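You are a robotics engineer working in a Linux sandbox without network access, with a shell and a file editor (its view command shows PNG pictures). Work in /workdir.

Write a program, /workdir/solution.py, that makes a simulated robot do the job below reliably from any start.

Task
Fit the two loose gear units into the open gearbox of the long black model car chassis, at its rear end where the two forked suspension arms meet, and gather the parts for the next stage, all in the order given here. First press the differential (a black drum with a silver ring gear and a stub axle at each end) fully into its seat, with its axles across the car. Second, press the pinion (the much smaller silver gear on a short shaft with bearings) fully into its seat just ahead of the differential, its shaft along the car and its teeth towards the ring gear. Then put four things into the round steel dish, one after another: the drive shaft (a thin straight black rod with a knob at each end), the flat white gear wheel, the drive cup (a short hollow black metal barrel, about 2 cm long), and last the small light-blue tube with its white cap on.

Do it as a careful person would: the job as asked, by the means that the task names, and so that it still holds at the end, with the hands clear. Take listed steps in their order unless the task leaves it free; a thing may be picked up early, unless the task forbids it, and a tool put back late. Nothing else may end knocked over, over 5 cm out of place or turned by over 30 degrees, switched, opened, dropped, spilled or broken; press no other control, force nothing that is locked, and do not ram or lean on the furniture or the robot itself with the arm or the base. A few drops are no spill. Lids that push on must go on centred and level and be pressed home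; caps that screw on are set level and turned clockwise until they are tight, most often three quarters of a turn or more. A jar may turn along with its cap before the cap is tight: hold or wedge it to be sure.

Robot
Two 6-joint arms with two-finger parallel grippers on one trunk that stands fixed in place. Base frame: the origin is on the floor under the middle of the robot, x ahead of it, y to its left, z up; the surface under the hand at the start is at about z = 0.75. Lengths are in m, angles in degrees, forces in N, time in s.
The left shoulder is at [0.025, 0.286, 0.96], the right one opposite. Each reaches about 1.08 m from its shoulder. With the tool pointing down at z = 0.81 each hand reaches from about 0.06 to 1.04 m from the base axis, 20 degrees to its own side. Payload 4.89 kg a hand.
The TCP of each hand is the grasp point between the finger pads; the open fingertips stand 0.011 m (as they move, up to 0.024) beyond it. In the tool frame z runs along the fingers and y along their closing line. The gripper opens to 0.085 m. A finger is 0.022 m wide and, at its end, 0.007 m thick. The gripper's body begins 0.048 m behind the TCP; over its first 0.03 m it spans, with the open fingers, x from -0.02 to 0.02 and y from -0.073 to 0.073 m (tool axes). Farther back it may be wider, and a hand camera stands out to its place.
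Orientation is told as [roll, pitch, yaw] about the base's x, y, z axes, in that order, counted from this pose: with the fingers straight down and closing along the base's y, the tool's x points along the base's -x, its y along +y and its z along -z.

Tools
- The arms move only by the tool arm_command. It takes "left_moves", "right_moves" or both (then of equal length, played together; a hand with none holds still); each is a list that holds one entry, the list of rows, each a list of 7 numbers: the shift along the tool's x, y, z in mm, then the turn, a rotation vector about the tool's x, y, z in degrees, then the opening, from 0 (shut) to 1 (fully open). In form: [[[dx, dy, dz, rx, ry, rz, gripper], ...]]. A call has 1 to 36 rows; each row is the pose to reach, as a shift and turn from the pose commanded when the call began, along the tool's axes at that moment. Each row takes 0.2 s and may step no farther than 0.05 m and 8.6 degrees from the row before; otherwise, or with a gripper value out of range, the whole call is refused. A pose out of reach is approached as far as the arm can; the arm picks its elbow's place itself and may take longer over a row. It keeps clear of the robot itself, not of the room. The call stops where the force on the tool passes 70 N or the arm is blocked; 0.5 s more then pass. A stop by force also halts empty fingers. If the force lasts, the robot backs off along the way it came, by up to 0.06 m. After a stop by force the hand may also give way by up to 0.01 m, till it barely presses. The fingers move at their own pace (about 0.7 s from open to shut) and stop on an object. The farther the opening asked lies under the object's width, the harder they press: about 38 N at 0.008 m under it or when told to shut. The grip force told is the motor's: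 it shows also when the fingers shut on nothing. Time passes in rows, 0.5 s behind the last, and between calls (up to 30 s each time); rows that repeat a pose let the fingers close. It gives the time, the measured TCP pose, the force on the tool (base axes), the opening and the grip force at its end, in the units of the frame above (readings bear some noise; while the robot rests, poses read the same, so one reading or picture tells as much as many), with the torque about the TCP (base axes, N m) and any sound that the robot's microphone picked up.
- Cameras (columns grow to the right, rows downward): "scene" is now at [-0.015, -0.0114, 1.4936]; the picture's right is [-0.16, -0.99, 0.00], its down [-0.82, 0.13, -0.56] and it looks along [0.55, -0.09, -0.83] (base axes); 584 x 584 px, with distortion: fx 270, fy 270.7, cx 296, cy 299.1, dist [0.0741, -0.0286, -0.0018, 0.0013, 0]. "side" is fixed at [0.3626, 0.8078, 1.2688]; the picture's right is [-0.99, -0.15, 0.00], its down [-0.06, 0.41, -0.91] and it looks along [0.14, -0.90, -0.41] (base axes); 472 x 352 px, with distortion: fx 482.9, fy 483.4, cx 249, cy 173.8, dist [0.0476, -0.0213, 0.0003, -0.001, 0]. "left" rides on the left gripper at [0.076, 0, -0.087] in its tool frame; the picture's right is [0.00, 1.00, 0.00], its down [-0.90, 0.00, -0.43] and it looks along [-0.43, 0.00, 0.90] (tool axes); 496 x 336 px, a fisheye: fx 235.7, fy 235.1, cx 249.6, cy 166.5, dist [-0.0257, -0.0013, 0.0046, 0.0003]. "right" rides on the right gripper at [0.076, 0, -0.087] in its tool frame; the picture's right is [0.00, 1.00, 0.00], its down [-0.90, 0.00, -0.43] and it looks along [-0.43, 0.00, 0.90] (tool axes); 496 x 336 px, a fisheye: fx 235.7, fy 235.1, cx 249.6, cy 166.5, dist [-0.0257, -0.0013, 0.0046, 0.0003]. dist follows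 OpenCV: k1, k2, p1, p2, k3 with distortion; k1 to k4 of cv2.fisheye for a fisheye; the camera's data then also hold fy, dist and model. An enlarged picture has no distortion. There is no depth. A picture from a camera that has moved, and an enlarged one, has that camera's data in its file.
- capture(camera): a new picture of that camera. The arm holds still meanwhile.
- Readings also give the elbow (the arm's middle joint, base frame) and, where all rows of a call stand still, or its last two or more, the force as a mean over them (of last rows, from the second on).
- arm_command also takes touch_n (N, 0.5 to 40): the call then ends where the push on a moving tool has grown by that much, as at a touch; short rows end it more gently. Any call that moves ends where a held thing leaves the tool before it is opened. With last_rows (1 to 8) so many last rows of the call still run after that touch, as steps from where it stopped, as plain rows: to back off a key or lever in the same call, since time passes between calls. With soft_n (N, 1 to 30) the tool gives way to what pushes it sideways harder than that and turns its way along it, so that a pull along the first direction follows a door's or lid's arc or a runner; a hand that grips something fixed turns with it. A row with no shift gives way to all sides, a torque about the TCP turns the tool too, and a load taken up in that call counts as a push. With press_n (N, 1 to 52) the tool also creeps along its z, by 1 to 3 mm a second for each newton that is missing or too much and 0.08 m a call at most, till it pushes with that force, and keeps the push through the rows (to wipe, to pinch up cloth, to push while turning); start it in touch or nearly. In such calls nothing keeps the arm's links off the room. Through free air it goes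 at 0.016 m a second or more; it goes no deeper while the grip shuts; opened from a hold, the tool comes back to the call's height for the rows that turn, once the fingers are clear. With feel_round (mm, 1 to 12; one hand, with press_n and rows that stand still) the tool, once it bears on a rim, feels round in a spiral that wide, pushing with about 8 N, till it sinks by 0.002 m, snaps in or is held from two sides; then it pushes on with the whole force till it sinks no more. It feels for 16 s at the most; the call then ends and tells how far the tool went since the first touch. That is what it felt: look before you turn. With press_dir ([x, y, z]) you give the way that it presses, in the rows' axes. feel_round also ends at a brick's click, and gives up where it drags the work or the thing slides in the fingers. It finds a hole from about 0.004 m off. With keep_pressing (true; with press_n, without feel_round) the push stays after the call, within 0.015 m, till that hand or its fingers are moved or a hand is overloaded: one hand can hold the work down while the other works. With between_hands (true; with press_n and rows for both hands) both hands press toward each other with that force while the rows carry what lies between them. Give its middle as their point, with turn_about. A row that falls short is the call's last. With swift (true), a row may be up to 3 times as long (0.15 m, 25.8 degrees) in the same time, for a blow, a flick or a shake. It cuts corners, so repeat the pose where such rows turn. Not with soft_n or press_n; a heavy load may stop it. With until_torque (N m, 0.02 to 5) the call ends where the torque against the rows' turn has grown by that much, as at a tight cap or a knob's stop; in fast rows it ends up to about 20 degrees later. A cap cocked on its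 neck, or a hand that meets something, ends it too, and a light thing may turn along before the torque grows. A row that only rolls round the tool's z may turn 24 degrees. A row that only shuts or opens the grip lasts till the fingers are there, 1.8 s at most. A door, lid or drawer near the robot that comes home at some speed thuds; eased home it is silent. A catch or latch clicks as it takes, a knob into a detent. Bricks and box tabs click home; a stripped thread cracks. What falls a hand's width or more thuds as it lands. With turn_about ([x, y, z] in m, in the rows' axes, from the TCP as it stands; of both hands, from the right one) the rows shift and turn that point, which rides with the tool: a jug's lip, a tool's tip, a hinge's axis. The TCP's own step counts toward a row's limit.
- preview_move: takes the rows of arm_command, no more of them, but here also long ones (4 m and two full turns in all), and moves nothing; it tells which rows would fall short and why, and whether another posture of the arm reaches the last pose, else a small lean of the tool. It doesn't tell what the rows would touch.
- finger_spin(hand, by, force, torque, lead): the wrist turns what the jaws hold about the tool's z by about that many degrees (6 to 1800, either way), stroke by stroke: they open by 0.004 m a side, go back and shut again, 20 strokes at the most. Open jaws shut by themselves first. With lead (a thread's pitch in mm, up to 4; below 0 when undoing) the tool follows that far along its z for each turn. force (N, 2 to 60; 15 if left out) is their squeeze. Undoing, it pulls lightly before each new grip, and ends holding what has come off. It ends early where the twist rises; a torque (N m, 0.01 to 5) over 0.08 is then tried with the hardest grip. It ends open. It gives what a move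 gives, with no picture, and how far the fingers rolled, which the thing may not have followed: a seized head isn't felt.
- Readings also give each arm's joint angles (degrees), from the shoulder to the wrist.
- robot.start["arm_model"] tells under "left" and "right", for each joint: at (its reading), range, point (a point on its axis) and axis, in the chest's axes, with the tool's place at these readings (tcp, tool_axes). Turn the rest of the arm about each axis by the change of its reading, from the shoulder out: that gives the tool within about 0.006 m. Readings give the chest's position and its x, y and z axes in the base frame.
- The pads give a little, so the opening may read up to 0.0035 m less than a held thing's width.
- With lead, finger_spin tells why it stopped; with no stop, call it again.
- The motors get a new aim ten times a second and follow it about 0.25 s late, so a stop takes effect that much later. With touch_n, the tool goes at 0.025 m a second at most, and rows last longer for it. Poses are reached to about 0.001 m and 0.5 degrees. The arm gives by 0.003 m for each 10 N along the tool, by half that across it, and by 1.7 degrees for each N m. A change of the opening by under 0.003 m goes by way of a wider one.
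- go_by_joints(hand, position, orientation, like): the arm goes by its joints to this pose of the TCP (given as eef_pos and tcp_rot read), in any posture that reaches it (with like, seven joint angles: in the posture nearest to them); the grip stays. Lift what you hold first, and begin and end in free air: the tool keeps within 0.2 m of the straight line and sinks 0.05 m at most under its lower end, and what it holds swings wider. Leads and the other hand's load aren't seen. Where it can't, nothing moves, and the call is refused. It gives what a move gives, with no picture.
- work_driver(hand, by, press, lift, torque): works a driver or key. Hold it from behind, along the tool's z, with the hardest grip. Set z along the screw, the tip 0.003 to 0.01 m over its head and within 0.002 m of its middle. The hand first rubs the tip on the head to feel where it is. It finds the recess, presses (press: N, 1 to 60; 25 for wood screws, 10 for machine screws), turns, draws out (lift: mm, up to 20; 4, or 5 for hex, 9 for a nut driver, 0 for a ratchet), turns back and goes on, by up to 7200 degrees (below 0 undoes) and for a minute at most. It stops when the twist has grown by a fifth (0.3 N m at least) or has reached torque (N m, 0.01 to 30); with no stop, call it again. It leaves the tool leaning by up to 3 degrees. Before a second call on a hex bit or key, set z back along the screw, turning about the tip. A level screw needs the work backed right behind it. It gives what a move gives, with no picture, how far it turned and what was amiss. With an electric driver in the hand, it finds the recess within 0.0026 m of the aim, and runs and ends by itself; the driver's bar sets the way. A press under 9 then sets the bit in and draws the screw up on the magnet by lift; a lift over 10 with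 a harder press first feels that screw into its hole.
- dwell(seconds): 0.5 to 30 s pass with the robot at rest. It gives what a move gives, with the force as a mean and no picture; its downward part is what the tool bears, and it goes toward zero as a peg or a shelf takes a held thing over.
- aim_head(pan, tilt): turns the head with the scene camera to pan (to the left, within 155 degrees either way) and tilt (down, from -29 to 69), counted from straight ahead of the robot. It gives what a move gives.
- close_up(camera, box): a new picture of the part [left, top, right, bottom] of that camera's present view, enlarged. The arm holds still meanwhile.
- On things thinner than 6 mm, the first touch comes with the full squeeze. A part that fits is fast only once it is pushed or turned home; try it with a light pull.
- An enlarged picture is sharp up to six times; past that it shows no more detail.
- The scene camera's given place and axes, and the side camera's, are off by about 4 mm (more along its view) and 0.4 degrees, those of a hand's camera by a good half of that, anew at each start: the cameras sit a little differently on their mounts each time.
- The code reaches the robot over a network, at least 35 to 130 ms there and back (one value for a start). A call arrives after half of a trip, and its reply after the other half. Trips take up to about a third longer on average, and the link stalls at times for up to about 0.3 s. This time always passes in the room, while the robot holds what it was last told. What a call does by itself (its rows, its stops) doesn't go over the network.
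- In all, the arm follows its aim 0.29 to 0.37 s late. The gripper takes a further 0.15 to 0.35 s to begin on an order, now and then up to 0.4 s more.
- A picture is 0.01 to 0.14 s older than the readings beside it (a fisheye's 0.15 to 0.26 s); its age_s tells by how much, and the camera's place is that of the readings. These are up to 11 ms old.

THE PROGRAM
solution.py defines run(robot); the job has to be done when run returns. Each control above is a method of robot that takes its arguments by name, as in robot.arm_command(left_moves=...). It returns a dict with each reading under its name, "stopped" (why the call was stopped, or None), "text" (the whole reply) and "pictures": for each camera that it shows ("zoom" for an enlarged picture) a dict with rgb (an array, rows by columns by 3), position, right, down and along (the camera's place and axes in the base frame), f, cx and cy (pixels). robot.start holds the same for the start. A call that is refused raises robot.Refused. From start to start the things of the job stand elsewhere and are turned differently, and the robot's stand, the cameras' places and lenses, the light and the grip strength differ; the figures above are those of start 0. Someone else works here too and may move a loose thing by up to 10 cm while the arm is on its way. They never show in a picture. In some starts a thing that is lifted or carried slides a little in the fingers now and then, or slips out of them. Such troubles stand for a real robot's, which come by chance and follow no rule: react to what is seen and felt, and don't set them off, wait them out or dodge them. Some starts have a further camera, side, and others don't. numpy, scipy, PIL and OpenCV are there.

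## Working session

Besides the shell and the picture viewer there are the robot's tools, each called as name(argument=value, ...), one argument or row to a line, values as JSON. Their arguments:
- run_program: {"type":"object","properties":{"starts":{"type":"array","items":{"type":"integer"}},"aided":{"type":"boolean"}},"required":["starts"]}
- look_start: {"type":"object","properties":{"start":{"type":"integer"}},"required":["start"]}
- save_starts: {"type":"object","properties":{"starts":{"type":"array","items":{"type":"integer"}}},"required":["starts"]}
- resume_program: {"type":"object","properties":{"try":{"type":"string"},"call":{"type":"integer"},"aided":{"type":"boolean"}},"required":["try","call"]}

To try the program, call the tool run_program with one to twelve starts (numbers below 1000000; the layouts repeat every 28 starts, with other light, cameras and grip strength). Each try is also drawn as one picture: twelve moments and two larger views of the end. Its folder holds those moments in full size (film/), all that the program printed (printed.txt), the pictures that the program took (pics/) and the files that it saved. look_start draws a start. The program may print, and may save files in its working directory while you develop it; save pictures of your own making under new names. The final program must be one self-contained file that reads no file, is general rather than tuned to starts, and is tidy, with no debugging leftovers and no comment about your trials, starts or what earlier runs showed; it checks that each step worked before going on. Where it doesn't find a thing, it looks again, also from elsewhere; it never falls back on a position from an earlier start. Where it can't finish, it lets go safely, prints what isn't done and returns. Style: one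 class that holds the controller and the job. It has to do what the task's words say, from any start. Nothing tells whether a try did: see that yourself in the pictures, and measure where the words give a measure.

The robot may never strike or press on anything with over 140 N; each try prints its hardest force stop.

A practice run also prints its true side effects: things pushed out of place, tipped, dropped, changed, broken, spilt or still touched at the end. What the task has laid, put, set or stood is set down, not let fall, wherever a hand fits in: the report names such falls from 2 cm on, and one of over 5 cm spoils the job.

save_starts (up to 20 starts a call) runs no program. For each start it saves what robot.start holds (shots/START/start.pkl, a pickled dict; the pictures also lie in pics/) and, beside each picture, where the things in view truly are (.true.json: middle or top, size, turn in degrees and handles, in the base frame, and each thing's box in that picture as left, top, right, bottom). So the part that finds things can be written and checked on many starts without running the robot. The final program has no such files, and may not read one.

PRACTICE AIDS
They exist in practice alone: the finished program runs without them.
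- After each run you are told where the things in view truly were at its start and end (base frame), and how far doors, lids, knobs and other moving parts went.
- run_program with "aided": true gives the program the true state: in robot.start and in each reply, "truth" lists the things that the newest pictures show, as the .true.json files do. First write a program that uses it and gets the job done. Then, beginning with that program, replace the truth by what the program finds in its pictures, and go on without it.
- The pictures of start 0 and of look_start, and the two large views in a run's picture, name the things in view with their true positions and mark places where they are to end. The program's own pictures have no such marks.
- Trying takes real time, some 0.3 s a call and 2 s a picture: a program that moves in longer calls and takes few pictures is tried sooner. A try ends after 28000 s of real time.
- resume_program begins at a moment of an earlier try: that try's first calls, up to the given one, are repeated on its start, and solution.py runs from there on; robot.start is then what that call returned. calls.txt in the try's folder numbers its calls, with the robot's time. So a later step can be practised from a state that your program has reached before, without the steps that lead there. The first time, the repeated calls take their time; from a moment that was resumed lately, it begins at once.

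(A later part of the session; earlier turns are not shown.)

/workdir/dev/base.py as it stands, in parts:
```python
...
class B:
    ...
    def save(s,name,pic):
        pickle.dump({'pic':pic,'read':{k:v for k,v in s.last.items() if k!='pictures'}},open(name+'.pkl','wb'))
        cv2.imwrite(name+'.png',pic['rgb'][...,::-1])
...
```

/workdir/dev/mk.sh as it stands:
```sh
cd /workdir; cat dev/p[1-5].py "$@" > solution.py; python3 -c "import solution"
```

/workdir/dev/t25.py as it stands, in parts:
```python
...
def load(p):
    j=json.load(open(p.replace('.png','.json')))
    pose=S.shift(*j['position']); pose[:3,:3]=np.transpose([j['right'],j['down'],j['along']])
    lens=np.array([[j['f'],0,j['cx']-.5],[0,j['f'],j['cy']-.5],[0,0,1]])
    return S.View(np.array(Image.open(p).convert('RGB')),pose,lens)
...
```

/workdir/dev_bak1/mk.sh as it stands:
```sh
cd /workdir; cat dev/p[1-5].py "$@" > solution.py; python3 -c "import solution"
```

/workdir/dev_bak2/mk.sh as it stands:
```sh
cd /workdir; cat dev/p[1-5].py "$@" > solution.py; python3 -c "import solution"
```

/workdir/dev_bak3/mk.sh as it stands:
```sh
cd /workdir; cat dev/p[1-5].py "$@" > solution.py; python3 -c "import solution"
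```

run_program(
  starts=[560,561,562,563,568,574,575,576,578,580,582,586],
)

```text
start 560: the program ran to its end; ended at 490 s after 253 calls; force stops 0; side effects: none; picture: runs/067_start560/film.png
truly, at the start (base frame, m): model car chassis middle [0.893, -0.221, 0.766], turned -179.0 degrees; drive shaft middle [0.475, -0.185, 0.753], turned -40.0 degrees; steel parts dish middle [0.486, -0.037, 0.76], turned 52.0 degrees; spur gear middle [0.379, -0.231, 0.752], turned 68.0 degrees; drive cup middle [0.804, 0.082, 0.756], turned 47.0 degrees; thread lock tube middle [0.729, 0.188, 0.756], turned 39.0 degrees; small screwdriver middle [0.635, 0.264, 0.758], turned 7.0 degrees; 3 mm silver hex key middle [0.612, 0.309, 0.751], turned -10.0 degrees; hub carrier middle [0.568, -0.514, 0.766], turned -70.0 degrees; white cap middle [0.71, 0.211, 0.758], turned 39.0 degrees; hub carrier middle [0.567, -0.561, 0.766], turned -120.0 degrees; art brush middle [0.665, 0.38, 0.755], turned 2.0 degrees; model rear wing middle [0.74, -0.45, 0.781], turned -6.0 degrees; pinion shaft middle [0.6, 0.001, 0.756], turned to -0.0 degrees (shut 0.0, open 360.0); pinion in its bearings middle [0.6, 0.0, 0.756], turned -180.0 degrees; art brush middle [0.65, 0.408, 0.755], turned -1.0 degrees
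truly, at the end (base frame, m): model car chassis middle [0.893, -0.221, 0.766], turned -179.0 degrees; drive shaft middle [0.487, -0.046, 0.758], turned 0.0 degrees; steel parts dish middle [0.486, -0.037, 0.76], turned 52.0 degrees; spur gear middle [0.485, -0.015, 0.756], turned 147.0 degrees; drive cup middle [0.486, -0.061, 0.76], turned 0.0 degrees; thread lock tube middle [0.484, -0.036, 0.76], turned -93.0 degrees; instruction sheet middle [0.385, 0.65, 0.75], its own corners [[0.273, 0.713, 0.75], [0.288, 0.565, 0.75], [0.497, 0.587, 0.75], [0.482, 0.735, 0.75]], 100% lying open; hub carrier middle [0.567, -0.561, 0.766], turned -120.0 degrees; parts scale tare button middle [0.579, 0.495, 0.769], slid to -0.0 (shut 0.0, open 0.002); hub carrier middle [0.568, -0.514, 0.766], turned -70.0 degrees; model shock absorber middle [0.567, -0.615, 0.757], turned -90.0 degrees; model shock absorber middle [0.567, -0.65, 0.757], turned -90.0 degrees; tester knob middle [0.67, -0.595, 0.782], turned to 45.0 degrees (shut 0.0, open 135.0); parts scale middle [0.665, 0.55, 0.759], turned -90.0 degrees; servo tester middle [0.681, -0.595, 0.763], turned -90.0 degrees; nine volt battery middle [0.719, -0.579, 0.778], turned -90.0 degrees
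truly, parts that move: pinion shaft turns from 0 (shut) to 360 (open) degrees: -0 at the start, -0 to -0 on the way, -0 at the end; parts scale tare button slides from 0 (shut) to 2 (open) mm: -0 at the start, -0 to -0 on the way, -0 at the end; crown gear turns from 0 (shut) to 360 (open) degrees: -0 at the start, -0 to 0.7 on the way, 0.7 at the end; shock absorber rod slides from 0 (shut) to 11 (open) mm: -0 at the start, -0 to -0 on the way, -0 at the end; tester switch slides from 0 (shut) to 10 (open) mm: 0 at the start, 0 to 0 on the way, 0 at the end; tester knob turns from 0 (shut) to 135 (open) degrees: 45 at the start, 45 to 45 on the way, 45 at the end; right suspension arm turns from 0 (shut) to 22 (open) degrees: -0 at the start, -0 to -0 on the way, -0 at the end; left suspension arm turns from 0 (shut) to 22 (open) degrees: -0 at the start, -0 to -0 on the way, -0 at the end
Trying again: stopped in row 7 (right hand): the held thing left the tool; the commanded pose is now the measured one

start 561: the program ran to its end; ended at 462 s after 234 calls; force stops 0; side effects: none; picture: runs/067_start561/film.png
truly, at the start (base frame, m): model car chassis middle [0.893, -0.221, 0.766], turned -179.0 degrees; drive shaft middle [0.472, -0.268, 0.753], turned -33.0 degrees; steel parts dish middle [0.376, -0.036, 0.76], turned 151.0 degrees; spur gear middle [0.331, -0.192, 0.752], turned 63.0 degrees; drive cup middle [0.804, 0.082, 0.756], turned 47.0 degrees; thread lock tube middle [0.729, 0.188, 0.756], turned 39.0 degrees; small screwdriver middle [0.635, 0.264, 0.758], turned 7.0 degrees; 3 mm silver hex key middle [0.612, 0.309, 0.751], turned -10.0 degrees; white cap middle [0.71, 0.211, 0.758], turned 39.0 degrees; art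 brush middle [0.665, 0.38, 0.755], turned 2.0 degrees; art brush middle [0.65, 0.408, 0.755], turned -1.0 degrees; grease pot lid middle [0.8, 0.42, 0.779], turned -80.0 degrees; hub carrier middle [0.568, -0.514, 0.766], turned -70.0 degrees; grease pot middle [0.8, 0.42, 0.765], turned -80.0 degrees; parts scale tare button middle [0.579, 0.495, 0.769], slid to -0.0 (shut 0.0, open 0.002); model rear wing middle [0.74, -0.45, 0.781], turned -6.0 degrees
truly, at the end (base frame, m): model car chassis middle [0.893, -0.221, 0.766], turned -179.0 degrees; drive shaft middle [0.376, -0.044, 0.758], turned 0.0 degrees; steel parts dish middle [0.376, -0.036, 0.76], turned 151.0 degrees; spur gear middle [0.376, -0.013, 0.756], turned 133.0 degrees; drive cup middle [0.375, -0.06, 0.76], turned 0.0 degrees; thread lock tube middle [0.374, -0.033, 0.76], turned -89.0 degrees; instruction sheet middle [0.385, 0.65, 0.75], its own corners [[0.273, 0.713, 0.75], [0.288, 0.565, 0.75], [0.497, 0.587, 0.75], [0.482, 0.735, 0.75]], 100% lying open; hub carrier middle [0.567, -0.561, 0.766], turned -120.0 degrees; parts scale tare button middle [0.579, 0.495, 0.769], slid to -0.0 (shut 0.0, open 0.002); hub carrier middle [0.568, -0.514, 0.766], turned -70.0 degrees; model shock absorber middle [0.567, -0.615, 0.757], turned -90.0 degrees; model shock absorber middle [0.567, -0.65, 0.757], turned -90.0 degrees; shock absorber rod middle [0.592, -0.615, 0.757], slid to -0.0 (shut 0.0, open 0.011); shock absorber rod middle [0.592, -0.65, 0.757], slid to -0.0 (shut 0.0, open 0.011); tester switch middle [0.64, -0.59, 0.78], slid to 0.0 (shut 0.0, open 0.01); tester knob middle [0.67, -0.595, 0.782], turned to 45.0 degrees (shut 0.0, open 135.0)
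truly, parts that move: parts scale tare button slides from 0 (shut) to 2 (open) mm: -0 at the start, -0 to -0 on the way, -0 at the end; tester switch slides from 0 (shut) to 10 (open) mm: 0 at the start, 0 to 0 on the way, 0 at the end; tester knob turns from 0 (shut) to 135 (open) degrees: 45 at the start, 45 to 45 on the way, 45 at the end; shock absorber rod slides from 0 (shut) to 11 (open) mm: -0 at the start, -0 to -0 on the way, -0 at the end; right suspension arm turns from 0 (shut) to 22 (open) degrees: -0 at the start, -0 to -0 on the way, -0 at the end; left suspension arm turns from 0 (shut) to 22 (open) degrees: -0 at the start, -0 to -0 on the way, -0 at the end; crown gear turns from 0 (shut) to 360 (open) degrees: -0 at the start, -0 to 1.4 on the way, 1.3 at the end; pinion shaft turns from 0 (shut) to 360 (open) degrees: -0 at the start, -0 to -0 on the way, -0 at the end

start 562: the program ran to its end; ended at 425 s after 209 calls; force stops 0; side effects: none; picture: runs/067_start562/film.png
truly, at the start (base frame, m): model car chassis middle [0.843, -0.171, 0.766], turned -179.0 degrees; drive shaft middle [0.42, -0.168, 0.753], turned -69.0 degrees; steel parts dish middle [0.405, 0.006, 0.76], turned -167.0 degrees; spur gear middle [0.37, -0.245, 0.752], turned -170.0 degrees; drive cup middle [0.754, 0.132, 0.756], turned 47.0 degrees; thread lock tube middle [0.679, 0.238, 0.756], turned 39.0 degrees; white cap middle [0.66, 0.261, 0.758], turned 39.0 degrees; gearbox cover middle [0.688, -0.182, 0.761], turned 176.0 degrees; crown gear middle [0.567, -0.05, 0.765], turned to -0.0 degrees (shut 0.0, open 360.0); differential middle [0.564, -0.05, 0.764], turned 180.0 degrees; 2 mm black hex key middle [0.65, 0.075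, 0.751], turned -102.0 degrees; small screwdriver middle [0.585, 0.314, 0.758], turned 7.0 degrees; pinion shaft middle [0.55, 0.051, 0.756], turned to -0.0 degrees (shut 0.0, open 360.0); pinion in its bearings middle [0.55, 0.05, 0.756], turned 180.0 degrees; 3 mm silver hex key middle [0.562, 0.359, 0.751], turned -10.0 degrees; model rear wing middle [0.69, -0.4, 0.781], turned -6.0 degrees
truly, at the end (base frame, m): model car chassis middle [0.843, -0.171, 0.766], turned -179.0 degrees; drive shaft middle [0.403, -0.003, 0.758], turned 0.0 degrees; steel parts dish middle [0.405, 0.006, 0.76], turned -167.0 degrees; spur gear middle [0.404, 0.029, 0.756], turned -85.0 degrees; drive cup middle [0.403, -0.019, 0.76], turned 0.0 degrees; thread lock tube middle [0.402, 0.007, 0.76], turned -90.0 degrees; parts scale tare button middle [0.529, 0.545, 0.769], slid to -0.0 (shut 0.0, open 0.002); model shock absorber middle [0.516, -0.565, 0.757], turned -90.0 degrees; hub carrier middle [0.517, -0.512, 0.766], turned -120.0 degrees; model shock absorber middle [0.516, -0.6, 0.757], turned -90.0 degrees; shock absorber rod middle [0.542, -0.6, 0.757], slid to -0.0 (shut 0.0, open 0.011); hub carrier middle [0.518, -0.464, 0.766], turned -70.0 degrees; tester knob middle [0.62, -0.545, 0.782], turned to 45.0 degrees (shut 0.0, open 135.0); instruction sheet middle [0.335, 0.7, 0.75], its own corners [[0.223, 0.763, 0.75], [0.238, 0.615, 0.75], [0.447, 0.637, 0.75], [0.432, 0.784, 0.75]], 100% lying open; parts scale middle [0.615, 0.6, 0.759], turned -90.0 degrees; servo tester middle [0.631, -0.545, 0.763], turned -90.0 degrees
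truly, parts that move: crown gear turns from 0 (shut) to 360 (open) degrees: -0 at the start, -0 to 0.5 on the way, 0.2 at the end; pinion shaft turns from 0 (shut) to 360 (open) degrees: -0 at the start, -0 to -0 on the way, -0 at the end; parts scale tare button slides from 0 (shut) to 2 (open) mm: -0 at the start, -0 to -0 on the way, -0 at the end; shock absorber rod slides from 0 (shut) to 11 (open) mm: -0 at the start, -0 to -0 on the way, -0 at the end; tester switch slides from 0 (shut) to 10 (open) mm: 0 at the start, 0 to 0 on the way, 0 at the end; tester knob turns from 0 (shut) to 135 (open) degrees: 45 at the start, 45 to 45 on the way, 45 at the end; right suspension arm turns from 0 (shut) to 22 (open) degrees: -0 at the start, -0 to -0 on the way, -0 at the end; left suspension arm turns from 0 (shut) to 22 (open) degrees: -0 at the start, -0 to -0 on the way, -0 at the end

start 563: the program ran to its end; ended at 454 s after 214 calls; force stops 0; side effects: none; picture: runs/067_start563/film.png
truly, at the start (base frame, m): model car chassis middle [0.893, -0.221, 0.766], turned -179.0 degrees; drive shaft middle [0.518, -0.308, 0.753], turned 30.0 degrees; steel parts dish middle [0.437, -0.084, 0.76], turned 89.0 degrees; spur gear middle [0.344, -0.269, 0.752], turned -37.0 degrees; drive cup middle [0.804, 0.082, 0.756], turned 47.0 degrees; thread lock tube middle [0.729, 0.188, 0.756], turned 39.0 degrees; small screwdriver middle [0.635, 0.264, 0.758], turned 7.0 degrees; pinion shaft middle [0.6, 0.001, 0.756], turned to -0.0 degrees (shut 0.0, open 360.0); hub carrier middle [0.568, -0.514, 0.766], turned -70.0 degrees; model rear wing middle [0.74, -0.45, 0.781], turned -6.0 degrees; white cap middle [0.71, 0.211, 0.758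], turned 39.0 degrees; 3 mm silver hex key middle [0.612, 0.309, 0.751], turned -10.0 degrees; 2 mm black hex key middle [0.7, 0.025, 0.751], turned -102.0 degrees; hub carrier middle [0.567, -0.562, 0.766], turned -120.0 degrees; tester switch middle [0.64, -0.59, 0.78], slid to 0.0 (shut 0.0, open 0.01); tester knob middle [0.67, -0.595, 0.782], turned to 45.0 degrees (shut 0.0, open 135.0)
truly, at the end (base frame, m): model car chassis middle [0.893, -0.221, 0.766], turned -179.0 degrees; drive shaft middle [0.437, -0.092, 0.757], turned 0.0 degrees; steel parts dish middle [0.437, -0.084, 0.76], turned 89.0 degrees; spur gear middle [0.437, -0.061, 0.756], turned 49.0 degrees; drive cup middle [0.435, -0.114, 0.761], turned 9.0 degrees; thread lock tube middle [0.435, -0.083, 0.76], turned -92.0 degrees; instruction sheet middle [0.385, 0.65, 0.75], its own corners [[0.273, 0.713, 0.75], [0.288, 0.565, 0.75], [0.497, 0.587, 0.75], [0.482, 0.734, 0.75]], 100% lying open; hub carrier middle [0.567, -0.562, 0.766], turned -120.0 degrees; hub carrier middle [0.568, -0.514, 0.766], turned -70.0 degrees; model shock absorber middle [0.566, -0.615, 0.757], turned -90.0 degrees; parts scale tare button middle [0.579, 0.495, 0.769], slid to -0.0 (shut 0.0, open 0.002); model shock absorber middle [0.566, -0.65, 0.757], turned -90.0 degrees; shock absorber rod middle [0.592, -0.615, 0.757], slid to -0.0 (shut 0.0, open 0.011); shock absorber rod middle [0.592, -0.65, 0.757], slid to -0.0 (shut 0.0, open 0.011); tester switch middle [0.64, -0.59, 0.78], slid to 0.0 (shut 0.0, open 0.01); tester knob middle [0.67, -0.595, 0.782], turned to 45.0 degrees (shut 0.0, open 135.0)
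truly, parts that move: pinion shaft turns from 0 (shut) to 360 (open) degrees: -0 at the start, -0 to -0 on the way, 0 at the end; tester switch slides from 0 (shut) to 10 (open) mm: 0 at the start, 0 to 0 on the way, 0 at the end; tester knob turns from 0 (shut) to 135 (open) degrees: 45 at the start, 45 to 45 on the way, 45 at the end; parts scale tare button slides from 0 (shut) to 2 (open) mm: -0 at the start, -0 to -0 on the way, -0 at the end; shock absorber rod slides from 0 (shut) to 11 (open) mm: -0 at the start, -0 to -0 on the way, -0 at the end; right suspension arm turns from 0 (shut) to 22 (open) degrees: -0 at the start, -0 to -0 on the way, -0 at the end; left suspension arm turns from 0 (shut) to 22 (open) degrees: -0 at the start, -0 to -0 on the way, -0 at the end; crown gear turns from 0 (shut) to 360 (open) degrees: -0 at the start, -0 to 1.8 on the way, 1.8 at the end

start 568: the program ran to its end; ended at 417 s after 215 calls; force stops 0; side effects: none; picture: runs/067_start568/film.png
truly, at the start (base frame, m): model car chassis middle [0.843, -0.271, 0.766], turned -179.0 degrees; drive shaft middle [0.419, -0.193, 0.753], turned 128.0 degrees; steel parts dish middle [0.451, -0.01, 0.76], turned -23.0 degrees; spur gear middle [0.261, -0.242, 0.752], turned -12.0 degrees; drive cup middle [0.754, 0.032, 0.756], turned 47.0 degrees; thread lock tube middle [0.679, 0.138, 0.756], turned 39.0 degrees; small screwdriver middle [0.585, 0.214, 0.758], turned 7.0 degrees; white cap middle [0.66, 0.161, 0.758], turned 39.0 degrees; 3 mm silver hex key middle [0.562, 0.259, 0.751], turned -10.0 degrees; cocktail stick middle [0.723, 0.142, 0.751], turned -18.0 degrees; art brush middle [0.615, 0.33, 0.755], turned 2.0 degrees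; model rear wing middle [0.69, -0.5, 0.781], turned -6.0 degrees; art brush middle [0.6, 0.358, 0.755], turned -1.0 degrees; 2 mm black hex key middle [0.65, -0.025, 0.751], turned -102.0 degrees; cocktail stick middle [0.785, 0.175, 0.751], turned -59.0 degrees; steel washer middle [0.438, 0.015, 0.755], turned -23.0 degrees
truly, at the end (base frame, m): model car chassis middle [0.843, -0.271, 0.766], turned -179.0 degrees; drive shaft middle [0.45, -0.019, 0.757], turned -180.0 degrees; steel parts dish middle [0.451, -0.01, 0.76], turned -23.0 degrees; spur gear middle [0.451, 0.014, 0.757], turned 66.0 degrees; drive cup middle [0.45, -0.036, 0.76], turned 0.0 degrees; thread lock tube middle [0.449, -0.008, 0.76], turned -91.0 degrees; hub carrier middle [0.518, -0.564, 0.766], turned -70.0 degrees; hub carrier middle [0.517, -0.611, 0.766], turned -120.0 degrees; instruction sheet middle [0.335, 0.6, 0.75], its own corners [[0.223, 0.663, 0.75], [0.238, 0.515, 0.75], [0.447, 0.537, 0.75], [0.432, 0.685, 0.75]], 100% lying open; parts scale tare button middle [0.529, 0.445, 0.769], slid to -0.0 (shut 0.0, open 0.002); model shock absorber middle [0.517, -0.665, 0.757], turned -90.0 degrees; shock absorber rod middle [0.542, -0.665, 0.757], slid to -0.0 (shut 0.0, open 0.011); model shock absorber middle [0.517, -0.7, 0.757], turned -90.0 degrees; shock absorber rod middle [0.542, -0.7, 0.757], slid to -0.0 (shut 0.0, open 0.011); tester knob middle [0.62, -0.645, 0.782], turned to 45.0 degrees (shut 0.0, open 135.0); parts scale middle [0.615, 0.5, 0.759], turned -90.0 degrees
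truly, parts that move: parts scale tare button slides from 0 (shut) to 2 (open) mm: -0 at the start, -0 to -0 on the way, -0 at the end; tester knob turns from 0 (shut) to 135 (open) degrees: 45 at the start, 45 to 45 on the way, 45 at the end; shock absorber rod slides from 0 (shut) to 11 (open) mm: -0 at the start, -0 to -0 on the way, -0 at the end; tester switch slides from 0 (shut) to 10 (open) mm: 0 at the start, 0 to 0 on the way, 0 at the end; left suspension arm turns from 0 (shut) to 22 (open) degrees: -0 at the start, -0 to -0 on the way, -0 at the end; right suspension arm turns from 0 (shut) to 22 (open) degrees: -0 at the start, -0 to -0 on the way, -0 at the end; crown gear turns from 0 (shut) to 360 (open) degrees: -0 at the start, -0.3 to 2.9 on the way, 2.9 at the end; pinion shaft turns from 0 (shut) to 360 (open) degrees: -0 at the start, -0 to -0 on the way, -0 at the end

start 574: the program ran to its end; ended at 564 s after 292 calls; force stops 0; side effects: none; picture: runs/067_start574/film.png
truly, at the start (base frame, m): model car chassis middle [0.893, -0.221, 0.766], turned -179.0 degrees; drive shaft middle [0.423, -0.25, 0.753], turned 35.0 degrees; steel parts dish middle [0.396, -0.037, 0.76], turned -2.0 degrees; spur gear middle [0.346, -0.26, 0.752], turned 179.0 degrees; drive cup middle [0.804, 0.082, 0.756], turned 47.0 degrees; thread lock tube middle [0.729, 0.188, 0.756], turned 39.0 degrees; gearbox cover middle [0.738, -0.232, 0.761], turned 176.0 degrees; small screwdriver middle [0.635, 0.264, 0.758], turned 7.0 degrees; model rear wing middle [0.74, -0.45, 0.781], turned -6.0 degrees; wheel nut middle [0.565, -0.515, 0.78], turned -70.0 degrees; pinion shaft middle [0.6, 0.001, 0.756], turned to -0.0 degrees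 (shut 0.0, open 360.0); pinion in its bearings middle [0.6, 0.0, 0.756], turned 180.0 degrees; hub carrier middle [0.568, -0.514, 0.766], turned -70.0 degrees; crown gear middle [0.617, -0.1, 0.765], turned to -0.0 degrees (shut 0.0, open 360.0); differential middle [0.614, -0.1, 0.764], turned 180.0 degrees; white cap middle [0.71, 0.211, 0.758], turned 39.0 degrees
truly, at the end (base frame, m): model car chassis middle [0.893, -0.221, 0.766], turned -179.0 degrees; drive shaft middle [0.396, -0.048, 0.757], turned 0.0 degrees; steel parts dish middle [0.396, -0.037, 0.76], turned -2.0 degrees; spur gear middle [0.396, -0.012, 0.756], turned -93.0 degrees; drive cup middle [0.398, -0.061, 0.76], turned 0.0 degrees; thread lock tube middle [0.395, -0.035, 0.76], turned -91.0 degrees; wheel nut middle [0.565, -0.56, 0.78], turned -120.0 degrees; instruction sheet middle [0.385, 0.65, 0.75], its own corners [[0.273, 0.713, 0.75], [0.288, 0.565, 0.75], [0.497, 0.587, 0.75], [0.482, 0.734, 0.75]], 100% lying open; wheel nut middle [0.565, -0.515, 0.78], turned -70.0 degrees; hub carrier middle [0.567, -0.562, 0.766], turned -120.0 degrees; parts scale tare button middle [0.579, 0.495, 0.769], slid to -0.0 (shut 0.0, open 0.002); hub carrier middle [0.568, -0.514, 0.766], turned -70.0 degrees; model shock absorber middle [0.566, -0.615, 0.757], turned -90.0 degrees; model shock absorber middle [0.566, -0.65, 0.757], turned -90.0 degrees; shock absorber rod middle [0.592, -0.615, 0.757], slid to -0.0 (shut 0.0, open 0.011); shock absorber rod middle [0.592, -0.65, 0.757], slid to -0.0 (shut 0.0, open 0.011)
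truly, parts that move: pinion shaft turns from 0 (shut) to 360 (open) degrees: -0 at the start, -0 to -0 on the way, -0 at the end; crown gear turns from 0 (shut) to 360 (open) degrees: -0 at the start, -0 to 8.6 on the way, 8.6 at the end; parts scale tare button slides from 0 (shut) to 2 (open) mm: -0 at the start, -0 to -0 on the way, -0 at the end; shock absorber rod slides from 0 (shut) to 11 (open) mm: -0 at the start, -0 to -0 on the way, -0 at the end; tester switch slides from 0 (shut) to 10 (open) mm: 0 at the start, 0 to 0 on the way, 0 at the end; right suspension arm turns from 0 (shut) to 22 (open) degrees: -0 at the start, -0 to -0 on the way, -0 at the end; left suspension arm turns from 0 (shut) to 22 (open) degrees: -0 at the start, -0 to -0 on the way, -0 at the end; grub screw turns from 0 (shut) to 400 (open) degrees: -0 at the start, -0 to -0 on the way, 0 at the end
Trying again: stopped in row 7 (right hand): the held thing left the tool; the commanded pose is now the measured one
Trying again: stopped in row 5 (right hand): the held thing left the tool; the commanded pose is now the measured one

start 575: the program ran to its end; ended at 440 s after 222 calls; force stops 0; side effects: none; picture: runs/067_start575/film.png
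truly, at the start (base frame, m): model car chassis middle [0.843, -0.221, 0.766], turned -179.0 degrees; drive shaft middle [0.404, -0.205, 0.753], turned -171.0 degrees; steel parts dish middle [0.417, -0.04, 0.76], turned -68.0 degrees; spur gear middle [0.293, -0.27, 0.752], turned -162.0 degrees; drive cup middle [0.754, 0.082, 0.756], turned 47.0 degrees; thread lock tube middle [0.679, 0.188, 0.756], turned 39.0 degrees; model rear wing middle [0.69, -0.45, 0.781], turned -6.0 degrees; pinion shaft middle [0.55, 0.001, 0.756], turned to -0.0 degrees (shut 0.0, open 360.0); pinion in its bearings middle [0.55, 0.0, 0.756], turned 180.0 degrees; gearbox cover middle [0.688, -0.232, 0.761], turned 176.0 degrees; 2 mm black hex key middle [0.65, 0.025, 0.751], turned -102.0 degrees; small screwdriver middle [0.585, 0.264, 0.758], turned 7.0 degrees; white cap middle [0.66, 0.211, 0.758], turned 39.0 degrees; hub carrier middle [0.518, -0.514, 0.766], turned -70.0 degrees; steel washer middle [0.425, -0.013, 0.755], turned -68.0 degrees; steel washer middle [0.404, -0.017, 0.755], turned -28.0 degrees
truly, at the end (base frame, m): model car chassis middle [0.843, -0.221, 0.766], turned -179.0 degrees; drive shaft middle [0.416, -0.049, 0.757], turned -180.0 degrees; steel parts dish middle [0.417, -0.04, 0.76], turned -68.0 degrees; spur gear middle [0.417, -0.016, 0.758], turned -76.0 degrees; drive cup middle [0.417, -0.064, 0.76], turned 0.0 degrees; thread lock tube middle [0.417, -0.039, 0.76], turned -92.0 degrees; hub carrier middle [0.517, -0.562, 0.766], turned -120.0 degrees; hub carrier middle [0.518, -0.514, 0.766], turned -70.0 degrees; parts scale tare button middle [0.529, 0.495, 0.769], slid to -0.0 (shut 0.0, open 0.002); model shock absorber middle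 [0.516, -0.615, 0.757], turned -90.0 degrees; shock absorber rod middle [0.542, -0.615, 0.757], slid to -0.0 (shut 0.0, open 0.011); model shock absorber middle [0.516, -0.65, 0.757], turned -90.0 degrees; instruction sheet middle [0.335, 0.65, 0.75], its own corners [[0.223, 0.713, 0.75], [0.238, 0.565, 0.75], [0.447, 0.587, 0.75], [0.432, 0.734, 0.75]], 100% lying open; tester switch middle [0.59, -0.59, 0.78], slid to 0.0 (shut 0.0, open 0.01); shock absorber rod middle [0.542, -0.65, 0.757], slid to -0.0 (shut 0.0, open 0.011); tester knob middle [0.62, -0.595, 0.782], turned to 45.0 degrees (shut 0.0, open 135.0)
truly, parts that move: pinion shaft turns from 0 (shut) to 360 (open) degrees: -0 at the start, -0 to -0 on the way, -0 at the end; parts scale tare button slides from 0 (shut) to 2 (open) mm: -0 at the start, -0 to -0 on the way, -0 at the end; crown gear turns from 0 (shut) to 360 (open) degrees: -0 at the start, -0.1 to 3.5 on the way, 0.5 at the end; shock absorber rod slides from 0 (shut) to 11 (open) mm: -0 at the start, -0 to -0 on the way, -0 at the end; tester switch slides from 0 (shut) to 10 (open) mm: 0 at the start, 0 to 0 on the way, 0 at the end; tester knob turns from 0 (shut) to 135 (open) degrees: 45 at the start, 45 to 45 on the way, 45 at the end; right suspension arm turns from 0 (shut) to 22 (open) degrees: -0 at the start, -0 to -0 on the way, -0 at the end; left suspension arm turns from 0 (shut) to 22 (open) degrees: -0 at the start, -0 to -0 on the way, -0 at the end

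start 576: the program ran to its end; ended at 424 s after 209 calls; force stops 0; side effects: none; picture: runs/067_start576/film.png
truly, at the start (base frame, m): model car chassis middle [0.893, -0.221, 0.766], turned -179.0 degrees; drive shaft middle [0.472, -0.312, 0.753], turned 38.0 degrees; steel parts dish middle [0.375, -0.063, 0.76], turned 147.0 degrees; spur gear middle [0.34, -0.243, 0.752], turned -162.0 degrees; drive cup middle [0.804, 0.082, 0.756], turned 47.0 degrees; thread lock tube middle [0.729, 0.188, 0.756], turned 39.0 degrees; white cap middle [0.71, 0.211, 0.758], turned 39.0 degrees; small screwdriver middle [0.635, 0.264, 0.758], turned 7.0 degrees; 3 mm silver hex key middle [0.612, 0.309, 0.751], turned -10.0 degrees; art brush middle [0.665, 0.38, 0.755], turned 2.0 degrees; art brush middle [0.65, 0.408, 0.755], turned -1.0 degrees; hub carrier middle [0.568, -0.514, 0.766], turned -70.0 degrees; grease pot lid middle [0.8, 0.42, 0.779], turned -80.0 degrees; model rear wing middle [0.74, -0.45, 0.781], turned -6.0 degrees; grease pot middle [0.8, 0.42, 0.765], turned -80.0 degrees; hub carrier middle [0.567, -0.562, 0.766], turned -120.0 degrees
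truly, at the end (base frame, m): model car chassis middle [0.893, -0.221, 0.766], turned -179.0 degrees; drive shaft middle [0.376, -0.072, 0.757], turned 0.0 degrees; steel parts dish middle [0.375, -0.063, 0.76], turned 147.0 degrees; spur gear middle [0.375, -0.04, 0.756], turned -81.0 degrees; drive cup middle [0.374, -0.091, 0.76], turned -1.0 degrees; thread lock tube middle [0.374, -0.061, 0.761], turned -95.0 degrees; instruction sheet middle [0.385, 0.65, 0.75], its own corners [[0.273, 0.713, 0.75], [0.288, 0.565, 0.75], [0.497, 0.587, 0.75], [0.482, 0.734, 0.75]], 100% lying open; hub carrier middle [0.567, -0.562, 0.766], turned -120.0 degrees; hub carrier middle [0.568, -0.514, 0.766], turned -70.0 degrees; model shock absorber middle [0.566, -0.615, 0.757], turned -90.0 degrees; parts scale tare button middle [0.579, 0.495, 0.769], slid to -0.0 (shut 0.0, open 0.002); model shock absorber middle [0.566, -0.65, 0.757], turned -90.0 degrees; shock absorber rod middle [0.592, -0.615, 0.757], slid to -0.0 (shut 0.0, open 0.011); shock absorber rod middle [0.592, -0.65, 0.757], slid to -0.0 (shut 0.0, open 0.011); tester switch middle [0.64, -0.59, 0.78], slid to 0.0 (shut 0.0, open 0.01); tester knob middle [0.67, -0.595, 0.782], turned to 45.0 degrees (shut 0.0, open 135.0)
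truly, parts that move: parts scale tare button slides from 0 (shut) to 2 (open) mm: -0 at the start, -0 to -0 on the way, -0 at the end; tester switch slides from 0 (shut) to 10 (open) mm: 0 at the start, 0 to 0 on the way, 0 at the end; tester knob turns from 0 (shut) to 135 (open) degrees: 45 at the start, 45 to 45 on the way, 45 at the end; shock absorber rod slides from 0 (shut) to 11 (open) mm: -0 at the start, -0 to -0 on the way, -0 at the end; right suspension arm turns from 0 (shut) to 22 (open) degrees: -0 at the start, -0 to -0 on the way, -0 at the end; left suspension arm turns from 0 (shut) to 22 (open) degrees: -0 at the start, -0 to -0 on the way, -0 at the end; crown gear turns from 0 (shut) to 360 (open) degrees: -0 at the start, -0 to 2.6 on the way, 2.6 at the end; pinion shaft turns from 0 (shut) to 360 (open) degrees: -0 at the start, -0 to -0 on the way, -0 at the end

start 578: the program ran to its end; ended at 429 s after 217 calls; force stops 0; side effects: none; picture: runs/067_start578/film.png
truly, at the start (base frame, m): model car chassis middle [0.843, -0.221, 0.766], turned -179.0 degrees; drive shaft middle [0.4, -0.274, 0.753], turned -147.0 degrees; steel parts dish middle [0.414, 0.028, 0.76], turned -79.0 degrees; spur gear middle [0.325, -0.186, 0.752], turned -167.0 degrees; drive cup middle [0.754, 0.082, 0.756], turned 47.0 degrees; thread lock tube middle [0.679, 0.188, 0.756], turned 39.0 degrees; model rear wing middle [0.69, -0.45, 0.781], turned -6.0 degrees; small screwdriver middle [0.585, 0.264, 0.758], turned 7.0 degrees; pinion shaft middle [0.55, 0.001, 0.756], turned to -0.0 degrees (shut 0.0, open 360.0); pinion in its bearings middle [0.55, 0.0, 0.756], turned 180.0 degrees; white cap middle [0.66,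 0.211, 0.758], turned 39.0 degrees; steel washer middle [0.427, 0.053, 0.755], turned -79.0 degrees; 2 mm black hex key middle [0.65, 0.025, 0.751], turned -102.0 degrees; steel washer middle [0.406, 0.053, 0.755], turned -39.0 degrees; gearbox cover middle [0.688, -0.232, 0.761], turned 176.0 degrees; wheel nut middle [0.515, -0.515, 0.78], turned -70.0 degrees
truly, at the end (base frame, m): model car chassis middle [0.843, -0.22, 0.766], turned -180.0 degrees; drive shaft middle [0.414, 0.019, 0.757], turned -180.0 degrees; steel parts dish middle [0.414, 0.028, 0.76], turned -79.0 degrees; spur gear middle [0.412, 0.052, 0.758], turned -95.0 degrees; drive cup middle [0.414, 0.002, 0.76], turned -1.0 degrees; thread lock tube middle [0.412, 0.031, 0.76], turned -96.0 degrees; wheel nut middle [0.515, -0.56, 0.78], turned -120.0 degrees; wheel nut middle [0.515, -0.515, 0.78], turned -70.0 degrees; hub carrier middle [0.517, -0.562, 0.766], turned -120.0 degrees; hub carrier middle [0.518, -0.514, 0.766], turned -70.0 degrees; parts scale tare button middle [0.529, 0.495, 0.769], slid to -0.0 (shut 0.0, open 0.002); model shock absorber middle [0.516, -0.615, 0.757], turned -90.0 degrees; shock absorber rod middle [0.542, -0.615, 0.757], slid to -0.0 (shut 0.0, open 0.011); model shock absorber middle [0.516, -0.65, 0.757], turned -90.0 degrees; tester switch middle [0.59, -0.59, 0.78], slid to 0.0 (shut 0.0, open 0.01); instruction sheet middle [0.335, 0.65, 0.75], its own corners [[0.223, 0.713, 0.75], [0.238, 0.565, 0.75], [0.447, 0.587, 0.75], [0.432, 0.734, 0.75]], 100% lying open
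truly, parts that move: pinion shaft turns from 0 (shut) to 360 (open) degrees: -0 at the start, -0 to -0 on the way, 0 at the end; parts scale tare button slides from 0 (shut) to 2 (open) mm: -0 at the start, -0 to -0 on the way, -0 at the end; tester switch slides from 0 (shut) to 10 (open) mm: 0 at the start, 0 to 0 on the way, 0 at the end; shock absorber rod slides from 0 (shut) to 11 (open) mm: -0 at the start, -0 to -0 on the way, -0 at the end; right suspension arm turns from 0 (shut) to 22 (open) degrees: -0 at the start, -0 to -0 on the way, -0 at the end; left suspension arm turns from 0 (shut) to 22 (open) degrees: -0 at the start, -0 to -0 on the way, -0 at the end; crown gear turns from 0 (shut) to 360 (open) degrees: -0 at the start, -0 to 6.5 on the way, 6.5 at the end; grub screw turns from 0 (shut) to 400 (open) degrees: -0 at the start, -0 to -0 on the way, 0 at the end

start 580: the program ran to its end; ended at 417 s after 208 calls; force stops 0; side effects: none; picture: runs/067_start580/film.png
truly, at the start (base frame, m): model car chassis middle [0.843, -0.221, 0.766], turned -179.0 degrees; drive shaft middle [0.451, -0.288, 0.753], turned -48.0 degrees; steel parts dish middle [0.44, -0.064, 0.76], turned -42.0 degrees; spur gear middle [0.399, -0.231, 0.752], turned -136.0 degrees; drive cup middle [0.754, 0.082, 0.756], turned 47.0 degrees; thread lock tube middle [0.679, 0.188, 0.756], turned 39.0 degrees; model rear wing middle [0.69, -0.45, 0.781], turned -6.0 degrees; gearbox cover middle [0.688, -0.232, 0.761], turned 176.0 degrees; wheel nut middle [0.515, -0.515, 0.78], turned -70.0 degrees; hub carrier middle [0.518, -0.514, 0.766], turned -70.0 degrees; small screwdriver middle [0.585, 0.264, 0.758], turned 7.0 degrees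; wheel nut middle [0.515, -0.56, 0.78], turned -120.0 degrees; nine volt battery middle [0.669, -0.579, 0.778], turned -90.0 degrees; crown gear middle [0.567, -0.1, 0.765], turned to -0.0 degrees (shut 0.0, open 360.0); white cap middle [0.66, 0.211, 0.758], turned 39.0 degrees; differential middle [0.564, -0.1, 0.764], turned 180.0 degrees
truly, at the end (base frame, m): model car chassis middle [0.843, -0.221, 0.766], turned -179.0 degrees; drive shaft middle [0.44, -0.074, 0.757], turned 0.0 degrees; steel parts dish middle [0.44, -0.066, 0.76], turned -42.0 degrees; spur gear middle [0.44, -0.044, 0.757], turned -55.0 degrees; drive cup middle [0.44, -0.091, 0.76], turned 0.0 degrees; thread lock tube middle [0.438, -0.066, 0.761], turned -92.0 degrees; hub carrier middle [0.517, -0.562, 0.766], turned -120.0 degrees; parts scale tare button middle [0.529, 0.495, 0.769], slid to -0.0 (shut 0.0, open 0.002); hub carrier middle [0.518, -0.514, 0.766], turned -70.0 degrees; model shock absorber middle [0.516, -0.615, 0.757], turned -90.0 degrees; shock absorber rod middle [0.542, -0.615, 0.757], slid to -0.0 (shut 0.0, open 0.011); model shock absorber middle [0.516, -0.65, 0.757], turned -90.0 degrees; tester switch middle [0.59, -0.59, 0.78], slid to 0.0 (shut 0.0, open 0.01); instruction sheet middle [0.335, 0.65, 0.75], its own corners [[0.223, 0.713, 0.75], [0.238, 0.565, 0.75], [0.447, 0.587, 0.75], [0.432, 0.734, 0.75]], 100% lying open; shock absorber rod middle [0.542, -0.65, 0.757], slid to -0.0 (shut 0.0, open 0.011); tester knob middle [0.62, -0.595, 0.782], turned to 45.0 degrees (shut 0.0, open 135.0)
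truly, parts that move: crown gear turns from 0 (shut) to 360 (open) degrees: -0 at the start, -3.3 to -0 on the way, -0.8 at the end; parts scale tare button slides from 0 (shut) to 2 (open) mm: -0 at the start, -0 to -0 on the way, -0 at the end; shock absorber rod slides from 0 (shut) to 11 (open) mm: -0 at the start, -0 to -0 on the way, -0 at the end; tester switch slides from 0 (shut) to 10 (open) mm: 0 at the start, 0 to 0 on the way, 0 at the end; right suspension arm turns from 0 (shut) to 22 (open) degrees: -0 at the start, -0 to -0 on the way, -0 at the end; left suspension arm turns from 0 (shut) to 22 (open) degrees: -0 at the start, -0 to -0 on the way, -0 at the end; pinion shaft turns from 0 (shut) to 360 (open) degrees: -0 at the start, -0 to 0.2 on the way, 0.1 at the end; grub screw turns from 0 (shut) to 400 (open) degrees: -0 at the start, -0 to -0 on the way, 0 at the end

start 582: the program ran to its end; ended at 460 s after 211 calls; force stops 0; side effects: none; picture: runs/067_start582/film.png
truly, at the start (base frame, m): model car chassis middle [0.943, -0.171, 0.766], turned -179.0 degrees; drive shaft middle [0.47, -0.136, 0.753], turned -34.0 degrees; steel parts dish middle [0.525, -0.004, 0.76], turned -160.0 degrees; spur gear middle [0.45, -0.262, 0.752], turned 117.0 degrees; drive cup middle [0.854, 0.132, 0.756], turned 47.0 degrees; thread lock tube middle [0.779, 0.238, 0.756], turned 39.0 degrees; model rear wing middle [0.79, -0.4, 0.781], turned -6.0 degrees; small screwdriver middle [0.685, 0.314, 0.758], turned 7.0 degrees; 3 mm silver hex key middle [0.662, 0.359, 0.751], turned -10.0 degrees; white cap middle [0.76, 0.261, 0.758], turned 39.0 degrees; gearbox cover middle [0.788, -0.182, 0.761], turned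 176.0 degrees; hub carrier middle [0.618, -0.464, 0.766], turned -70.0 degrees; wheel nut middle [0.615, -0.51, 0.78], turned -120.0 degrees; nine volt battery middle [0.769, -0.529, 0.778], turned -90.0 degrees; tester switch middle [0.69, -0.54, 0.78], slid to 0.0 (shut 0.0, open 0.01); tester knob middle [0.72, -0.545, 0.782], turned to 45.0 degrees (shut 0.0, open 135.0)
truly, at the end (base frame, m): model car chassis middle [0.943, -0.171, 0.766], turned -179.0 degrees; drive shaft middle [0.526, -0.013, 0.758], turned 0.0 degrees; steel parts dish middle [0.525, -0.004, 0.76], turned -160.0 degrees; spur gear middle [0.524, 0.018, 0.756], turned -155.0 degrees; drive cup middle [0.525, -0.033, 0.76], turned 0.0 degrees; thread lock tube middle [0.523, -0.003, 0.76], turned -93.0 degrees; instruction sheet middle [0.435, 0.7, 0.75], its own corners [[0.323, 0.763, 0.75], [0.338, 0.615, 0.75], [0.547, 0.637, 0.75], [0.532, 0.784, 0.75]], 100% lying open; parts scale tare button middle [0.629, 0.545, 0.769], slid to -0.0 (shut 0.0, open 0.002); model shock absorber middle [0.616, -0.565, 0.757], turned -90.0 degrees; hub carrier middle [0.617, -0.512, 0.766], turned -120.0 degrees; model shock absorber middle [0.616, -0.6, 0.757], turned -90.0 degrees; hub carrier middle [0.618, -0.464, 0.766], turned -70.0 degrees; shock absorber rod middle [0.642, -0.565, 0.757], slid to -0.0 (shut 0.0, open 0.011); shock absorber rod middle [0.642, -0.6, 0.757], slid to -0.0 (shut 0.0, open 0.011); tester switch middle [0.69, -0.54, 0.78], slid to 0.0 (shut 0.0, open 0.01); tester knob middle [0.72, -0.545, 0.782], turned to 45.0 degrees (shut 0.0, open 135.0)
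truly, parts that move: tester switch slides from 0 (shut) to 10 (open) mm: 0 at the start, 0 to 0 on the way, 0 at the end; tester knob turns from 0 (shut) to 135 (open) degrees: 45 at the start, 45 to 45 on the way, 45 at the end; parts scale tare button slides from 0 (shut) to 2 (open) mm: -0 at the start, -0 to -0 on the way, -0 at the end; shock absorber rod slides from 0 (shut) to 11 (open) mm: -0 at the start, -0 to -0 on the way, -0 at the end; right suspension arm turns from 0 (shut) to 22 (open) degrees: -0 at the start, -0 to -0 on the way, -0 at the end; left suspension arm turns from 0 (shut) to 22 (open) degrees: -0 at the start, -0 to -0 on the way, -0 at the end; crown gear turns from 0 (shut) to 360 (open) degrees: -0 at the start, -2.2 to 0.1 on the way, -0.6 at the end; pinion shaft turns from 0 (shut) to 360 (open) degrees: -0 at the start, -0.1 to -0 on the way, -0 at the end

start 586: the program ran to its end; ended at 426 s after 215 calls; force stops 0; side effects: none; picture: runs/067_start586/film.png
truly, at the start (base frame, m): model car chassis middle [0.877, -0.193, 0.766], turned 176.0 degrees; drive shaft middle [0.45, -0.093, 0.753], turned 38.0 degrees; steel parts dish middle [0.392, 0.071, 0.76], turned 148.0 degrees; spur gear middle [0.334, -0.147, 0.752], turned -157.0 degrees; drive cup middle [0.754, 0.132, 0.756], turned 47.0 degrees; thread lock tube middle [0.679, 0.238, 0.756], turned 39.0 degrees; white cap middle [0.66, 0.261, 0.758], turned 39.0 degrees; gearbox cover middle [0.688, -0.182, 0.761], turned 176.0 degrees; cocktail stick middle [0.723, 0.242, 0.751], turned -18.0 degrees; small screwdriver middle [0.585, 0.314, 0.758], turned 7.0 degrees; cocktail stick middle [0.785, 0.275, 0.751], turned -59.0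 degrees; model rear wing middle [0.69, -0.4, 0.781], turned -6.0 degrees; cocktail stick middle [0.8, 0.28, 0.751], turned -50.0 degrees; 3 mm silver hex key middle [0.562, 0.359, 0.751], turned -10.0 degrees; art brush middle [0.615, 0.43, 0.755], turned 2.0 degrees; grease pot lid middle [0.75, 0.47, 0.779], turned -80.0 degrees
truly, at the end (base frame, m): model car chassis middle [0.877, -0.193, 0.766], turned 176.0 degrees; drive shaft middle [0.393, 0.061, 0.758], turned 0.0 degrees; steel parts dish middle [0.392, 0.071, 0.76], turned 148.0 degrees; spur gear middle [0.392, 0.094, 0.756], turned -92.0 degrees; drive cup middle [0.391, 0.044, 0.76], turned -1.0 degrees; thread lock tube middle [0.391, 0.073, 0.76], turned -91.0 degrees; parts scale tare button middle [0.529, 0.545, 0.769], slid to -0.0 (shut 0.0, open 0.002); model shock absorber middle [0.516, -0.565, 0.757], turned -90.0 degrees; model shock absorber middle [0.516, -0.6, 0.757], turned -90.0 degrees; hub carrier middle [0.517, -0.512, 0.766], turned -120.0 degrees; shock absorber rod middle [0.542, -0.6, 0.757], slid to -0.0 (shut 0.0, open 0.011); hub carrier middle [0.518, -0.464, 0.766], turned -70.0 degrees; tester knob middle [0.62, -0.545, 0.782], turned to 45.0 degrees (shut 0.0, open 135.0); instruction sheet middle [0.335, 0.7, 0.75], its own corners [[0.223, 0.763, 0.75], [0.238, 0.615, 0.75], [0.447, 0.637, 0.75], [0.432, 0.784, 0.75]], 100% lying open; parts scale middle [0.615, 0.6, 0.759], turned -90.0 degrees; servo tester middle [0.631, -0.545, 0.763], turned -90.0 degrees
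truly, parts that move: parts scale tare button slides from 0 (shut) to 2 (open) mm: -0 at the start, -0 to -0 on the way, -0 at the end; crown gear turns from 0 (shut) to 360 (open) degrees: -0 at the start, -0.9 to 0.3 on the way, -0.9 at the end; shock absorber rod slides from 0 (shut) to 11 (open) mm: -0 at the start, -0 to -0 on the way, -0 at the end; tester switch slides from 0 (shut) to 10 (open) mm: 0 at the start, 0 to 0 on the way, 0 at the end; right suspension arm turns from 0 (shut) to 22 (open) degrees: -0 at the start, -0 to -0 on the way, -0 at the end; left suspension arm turns from 0 (shut) to 22 (open) degrees: -0 at the start, -0 to -0 on the way, -0 at the end; pinion shaft turns from 0 (shut) to 360 (open) degrees: -0 at the start, -0 to -0 on the way, -0 at the end; grub screw turns from 0 (shut) to 400 (open) degrees: -0 at the start, -0 to -0 on the way, 0 at the end
```

```bash
cd /workdir && cp solution.py final_067.py && cat dev/e_insp.py dev/insp_core.py; python - <<'E'
import glob,json,numpy as np
from PIL import Image, ImageDraw
rows=[]
for s in (560,574):
    fs=[f for f in sorted(glob.glob('runs/067_start%d/pics/*_zoom.png'%s)) if json.load(open(f[:-3]+'json'))['position'][2]<1.3][2:]
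    ims=[]
    for f in fs:
        im=Image.open(f).convert('RGB').resize((96,96)); ImageDraw.Draw(im).text((2,2),f[-12:-9],fill=(255,0,0)); ims.append(np.array(im))
    while len(ims)%16: ims.append(np.zeros((96,96,3),np.uint8))
    rows+=[np.hstack(ims[i:i+16]) for i in range(0,len(ims),16)]
Image.fromarray(np.vstack(rows)).save('v_slips.png')
E
```

```text
def run(robot):
    for c in ('scene','left','right'): robot.start.setdefault('pictures',{})[c]=robot.capture(camera=c)['pictures'][c]
    inspect(GearboxJob(robot),robot)


def inspect(J,robot):
    T={}
    if not J.mount: J.prepare()
    J.find_gearbox()
    v=J.look(place(J.gearbox@shift(y=-0.01)),0.045); cv2.imwrite('insp_gearbox.png',v.rgb[...,::-1])
    T={t['name']:t for t in robot.close_up(camera=J.hand,box=[150,120,350,320]).get('truth') or []}
    out=[J.hand]
    for n,k in (('differential','differential'),('pinion','pinion in its bearings')):
        if k in T: out.append(f"{n} {np.round(carried(inverse(J.gearbox@SEATS[n]),T[k]['centre'])*1000,1)} tilt{T[k]['tilt']}")
    for name in SEATS:
        J.snapped=False; J.hover(place(J.gearbox@SEATS[name]),heading(J.gearbox@SEATS[name]),0.09); J.press(name); out.append(f"re-press {name}: {'SNAPPED ONLY NOW' if J.snapped else 'silent'}"); J.rise()
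    for name in ('pinion','differential'):
        pose=J.gearbox@SEATS[name]; J.snapped=False
        J.approach(pose,STUBS[name],0.0); ok=J.grasp(name,pose,STUBS[name],0.0)
        s=J.tool(); J.move(shift(z=3*MM)@s,0.001); f=-np.mean([robot.dwell(seconds=2)[J.hand+'_wrist_force'][2] for _ in range(3)])
        J.move(s,0.001); J.let_go(); J.press(name)
        out.append(f"{name} at 3mm: {f:.1f}N, then press: {'snap' if J.snapped else 'silent'}"); J.rise()
    d=J.find('dish'); J.hover(place(d),0,0.09); v=J.look(place(d),0.06); cv2.imwrite('insp_dish.png',v.rgb[...,::-1])
    print('INSPECT',' | '.join(out))
```

View /workdir/v_slips.png

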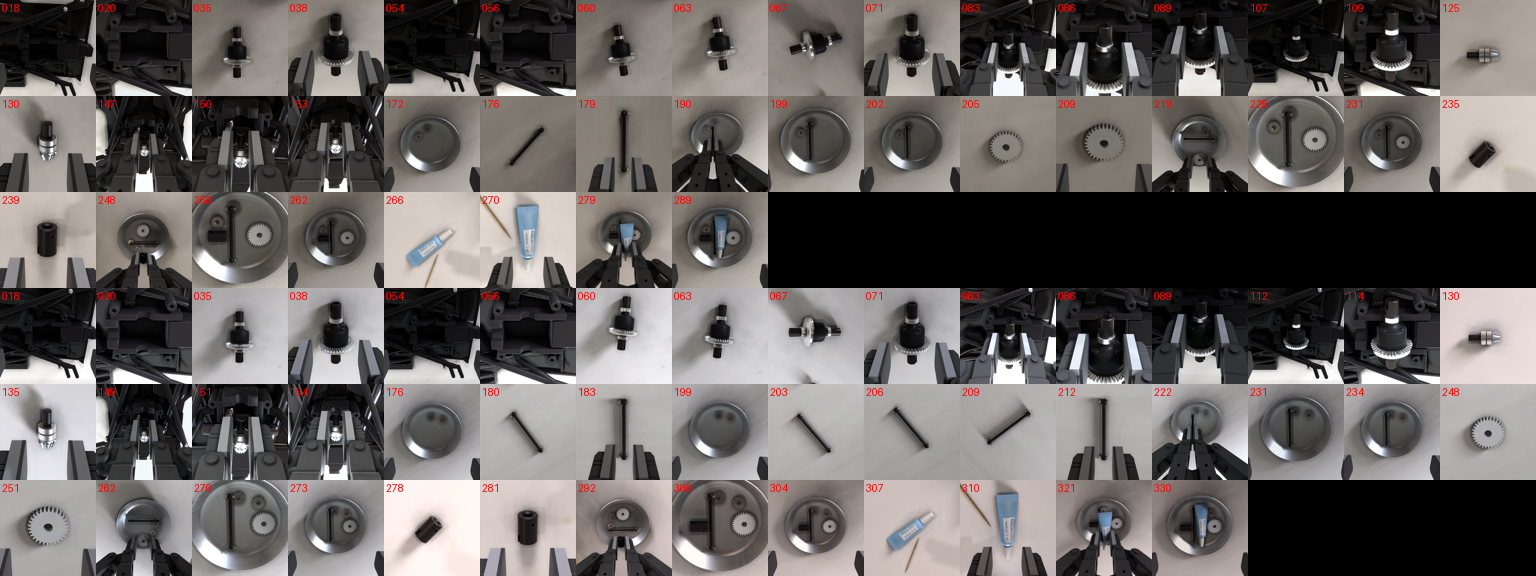

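```bash
cd /workdir && sh dev/mk.sh dev/insp_core.py dev/e_insp.py
```

```text
(no output)
```

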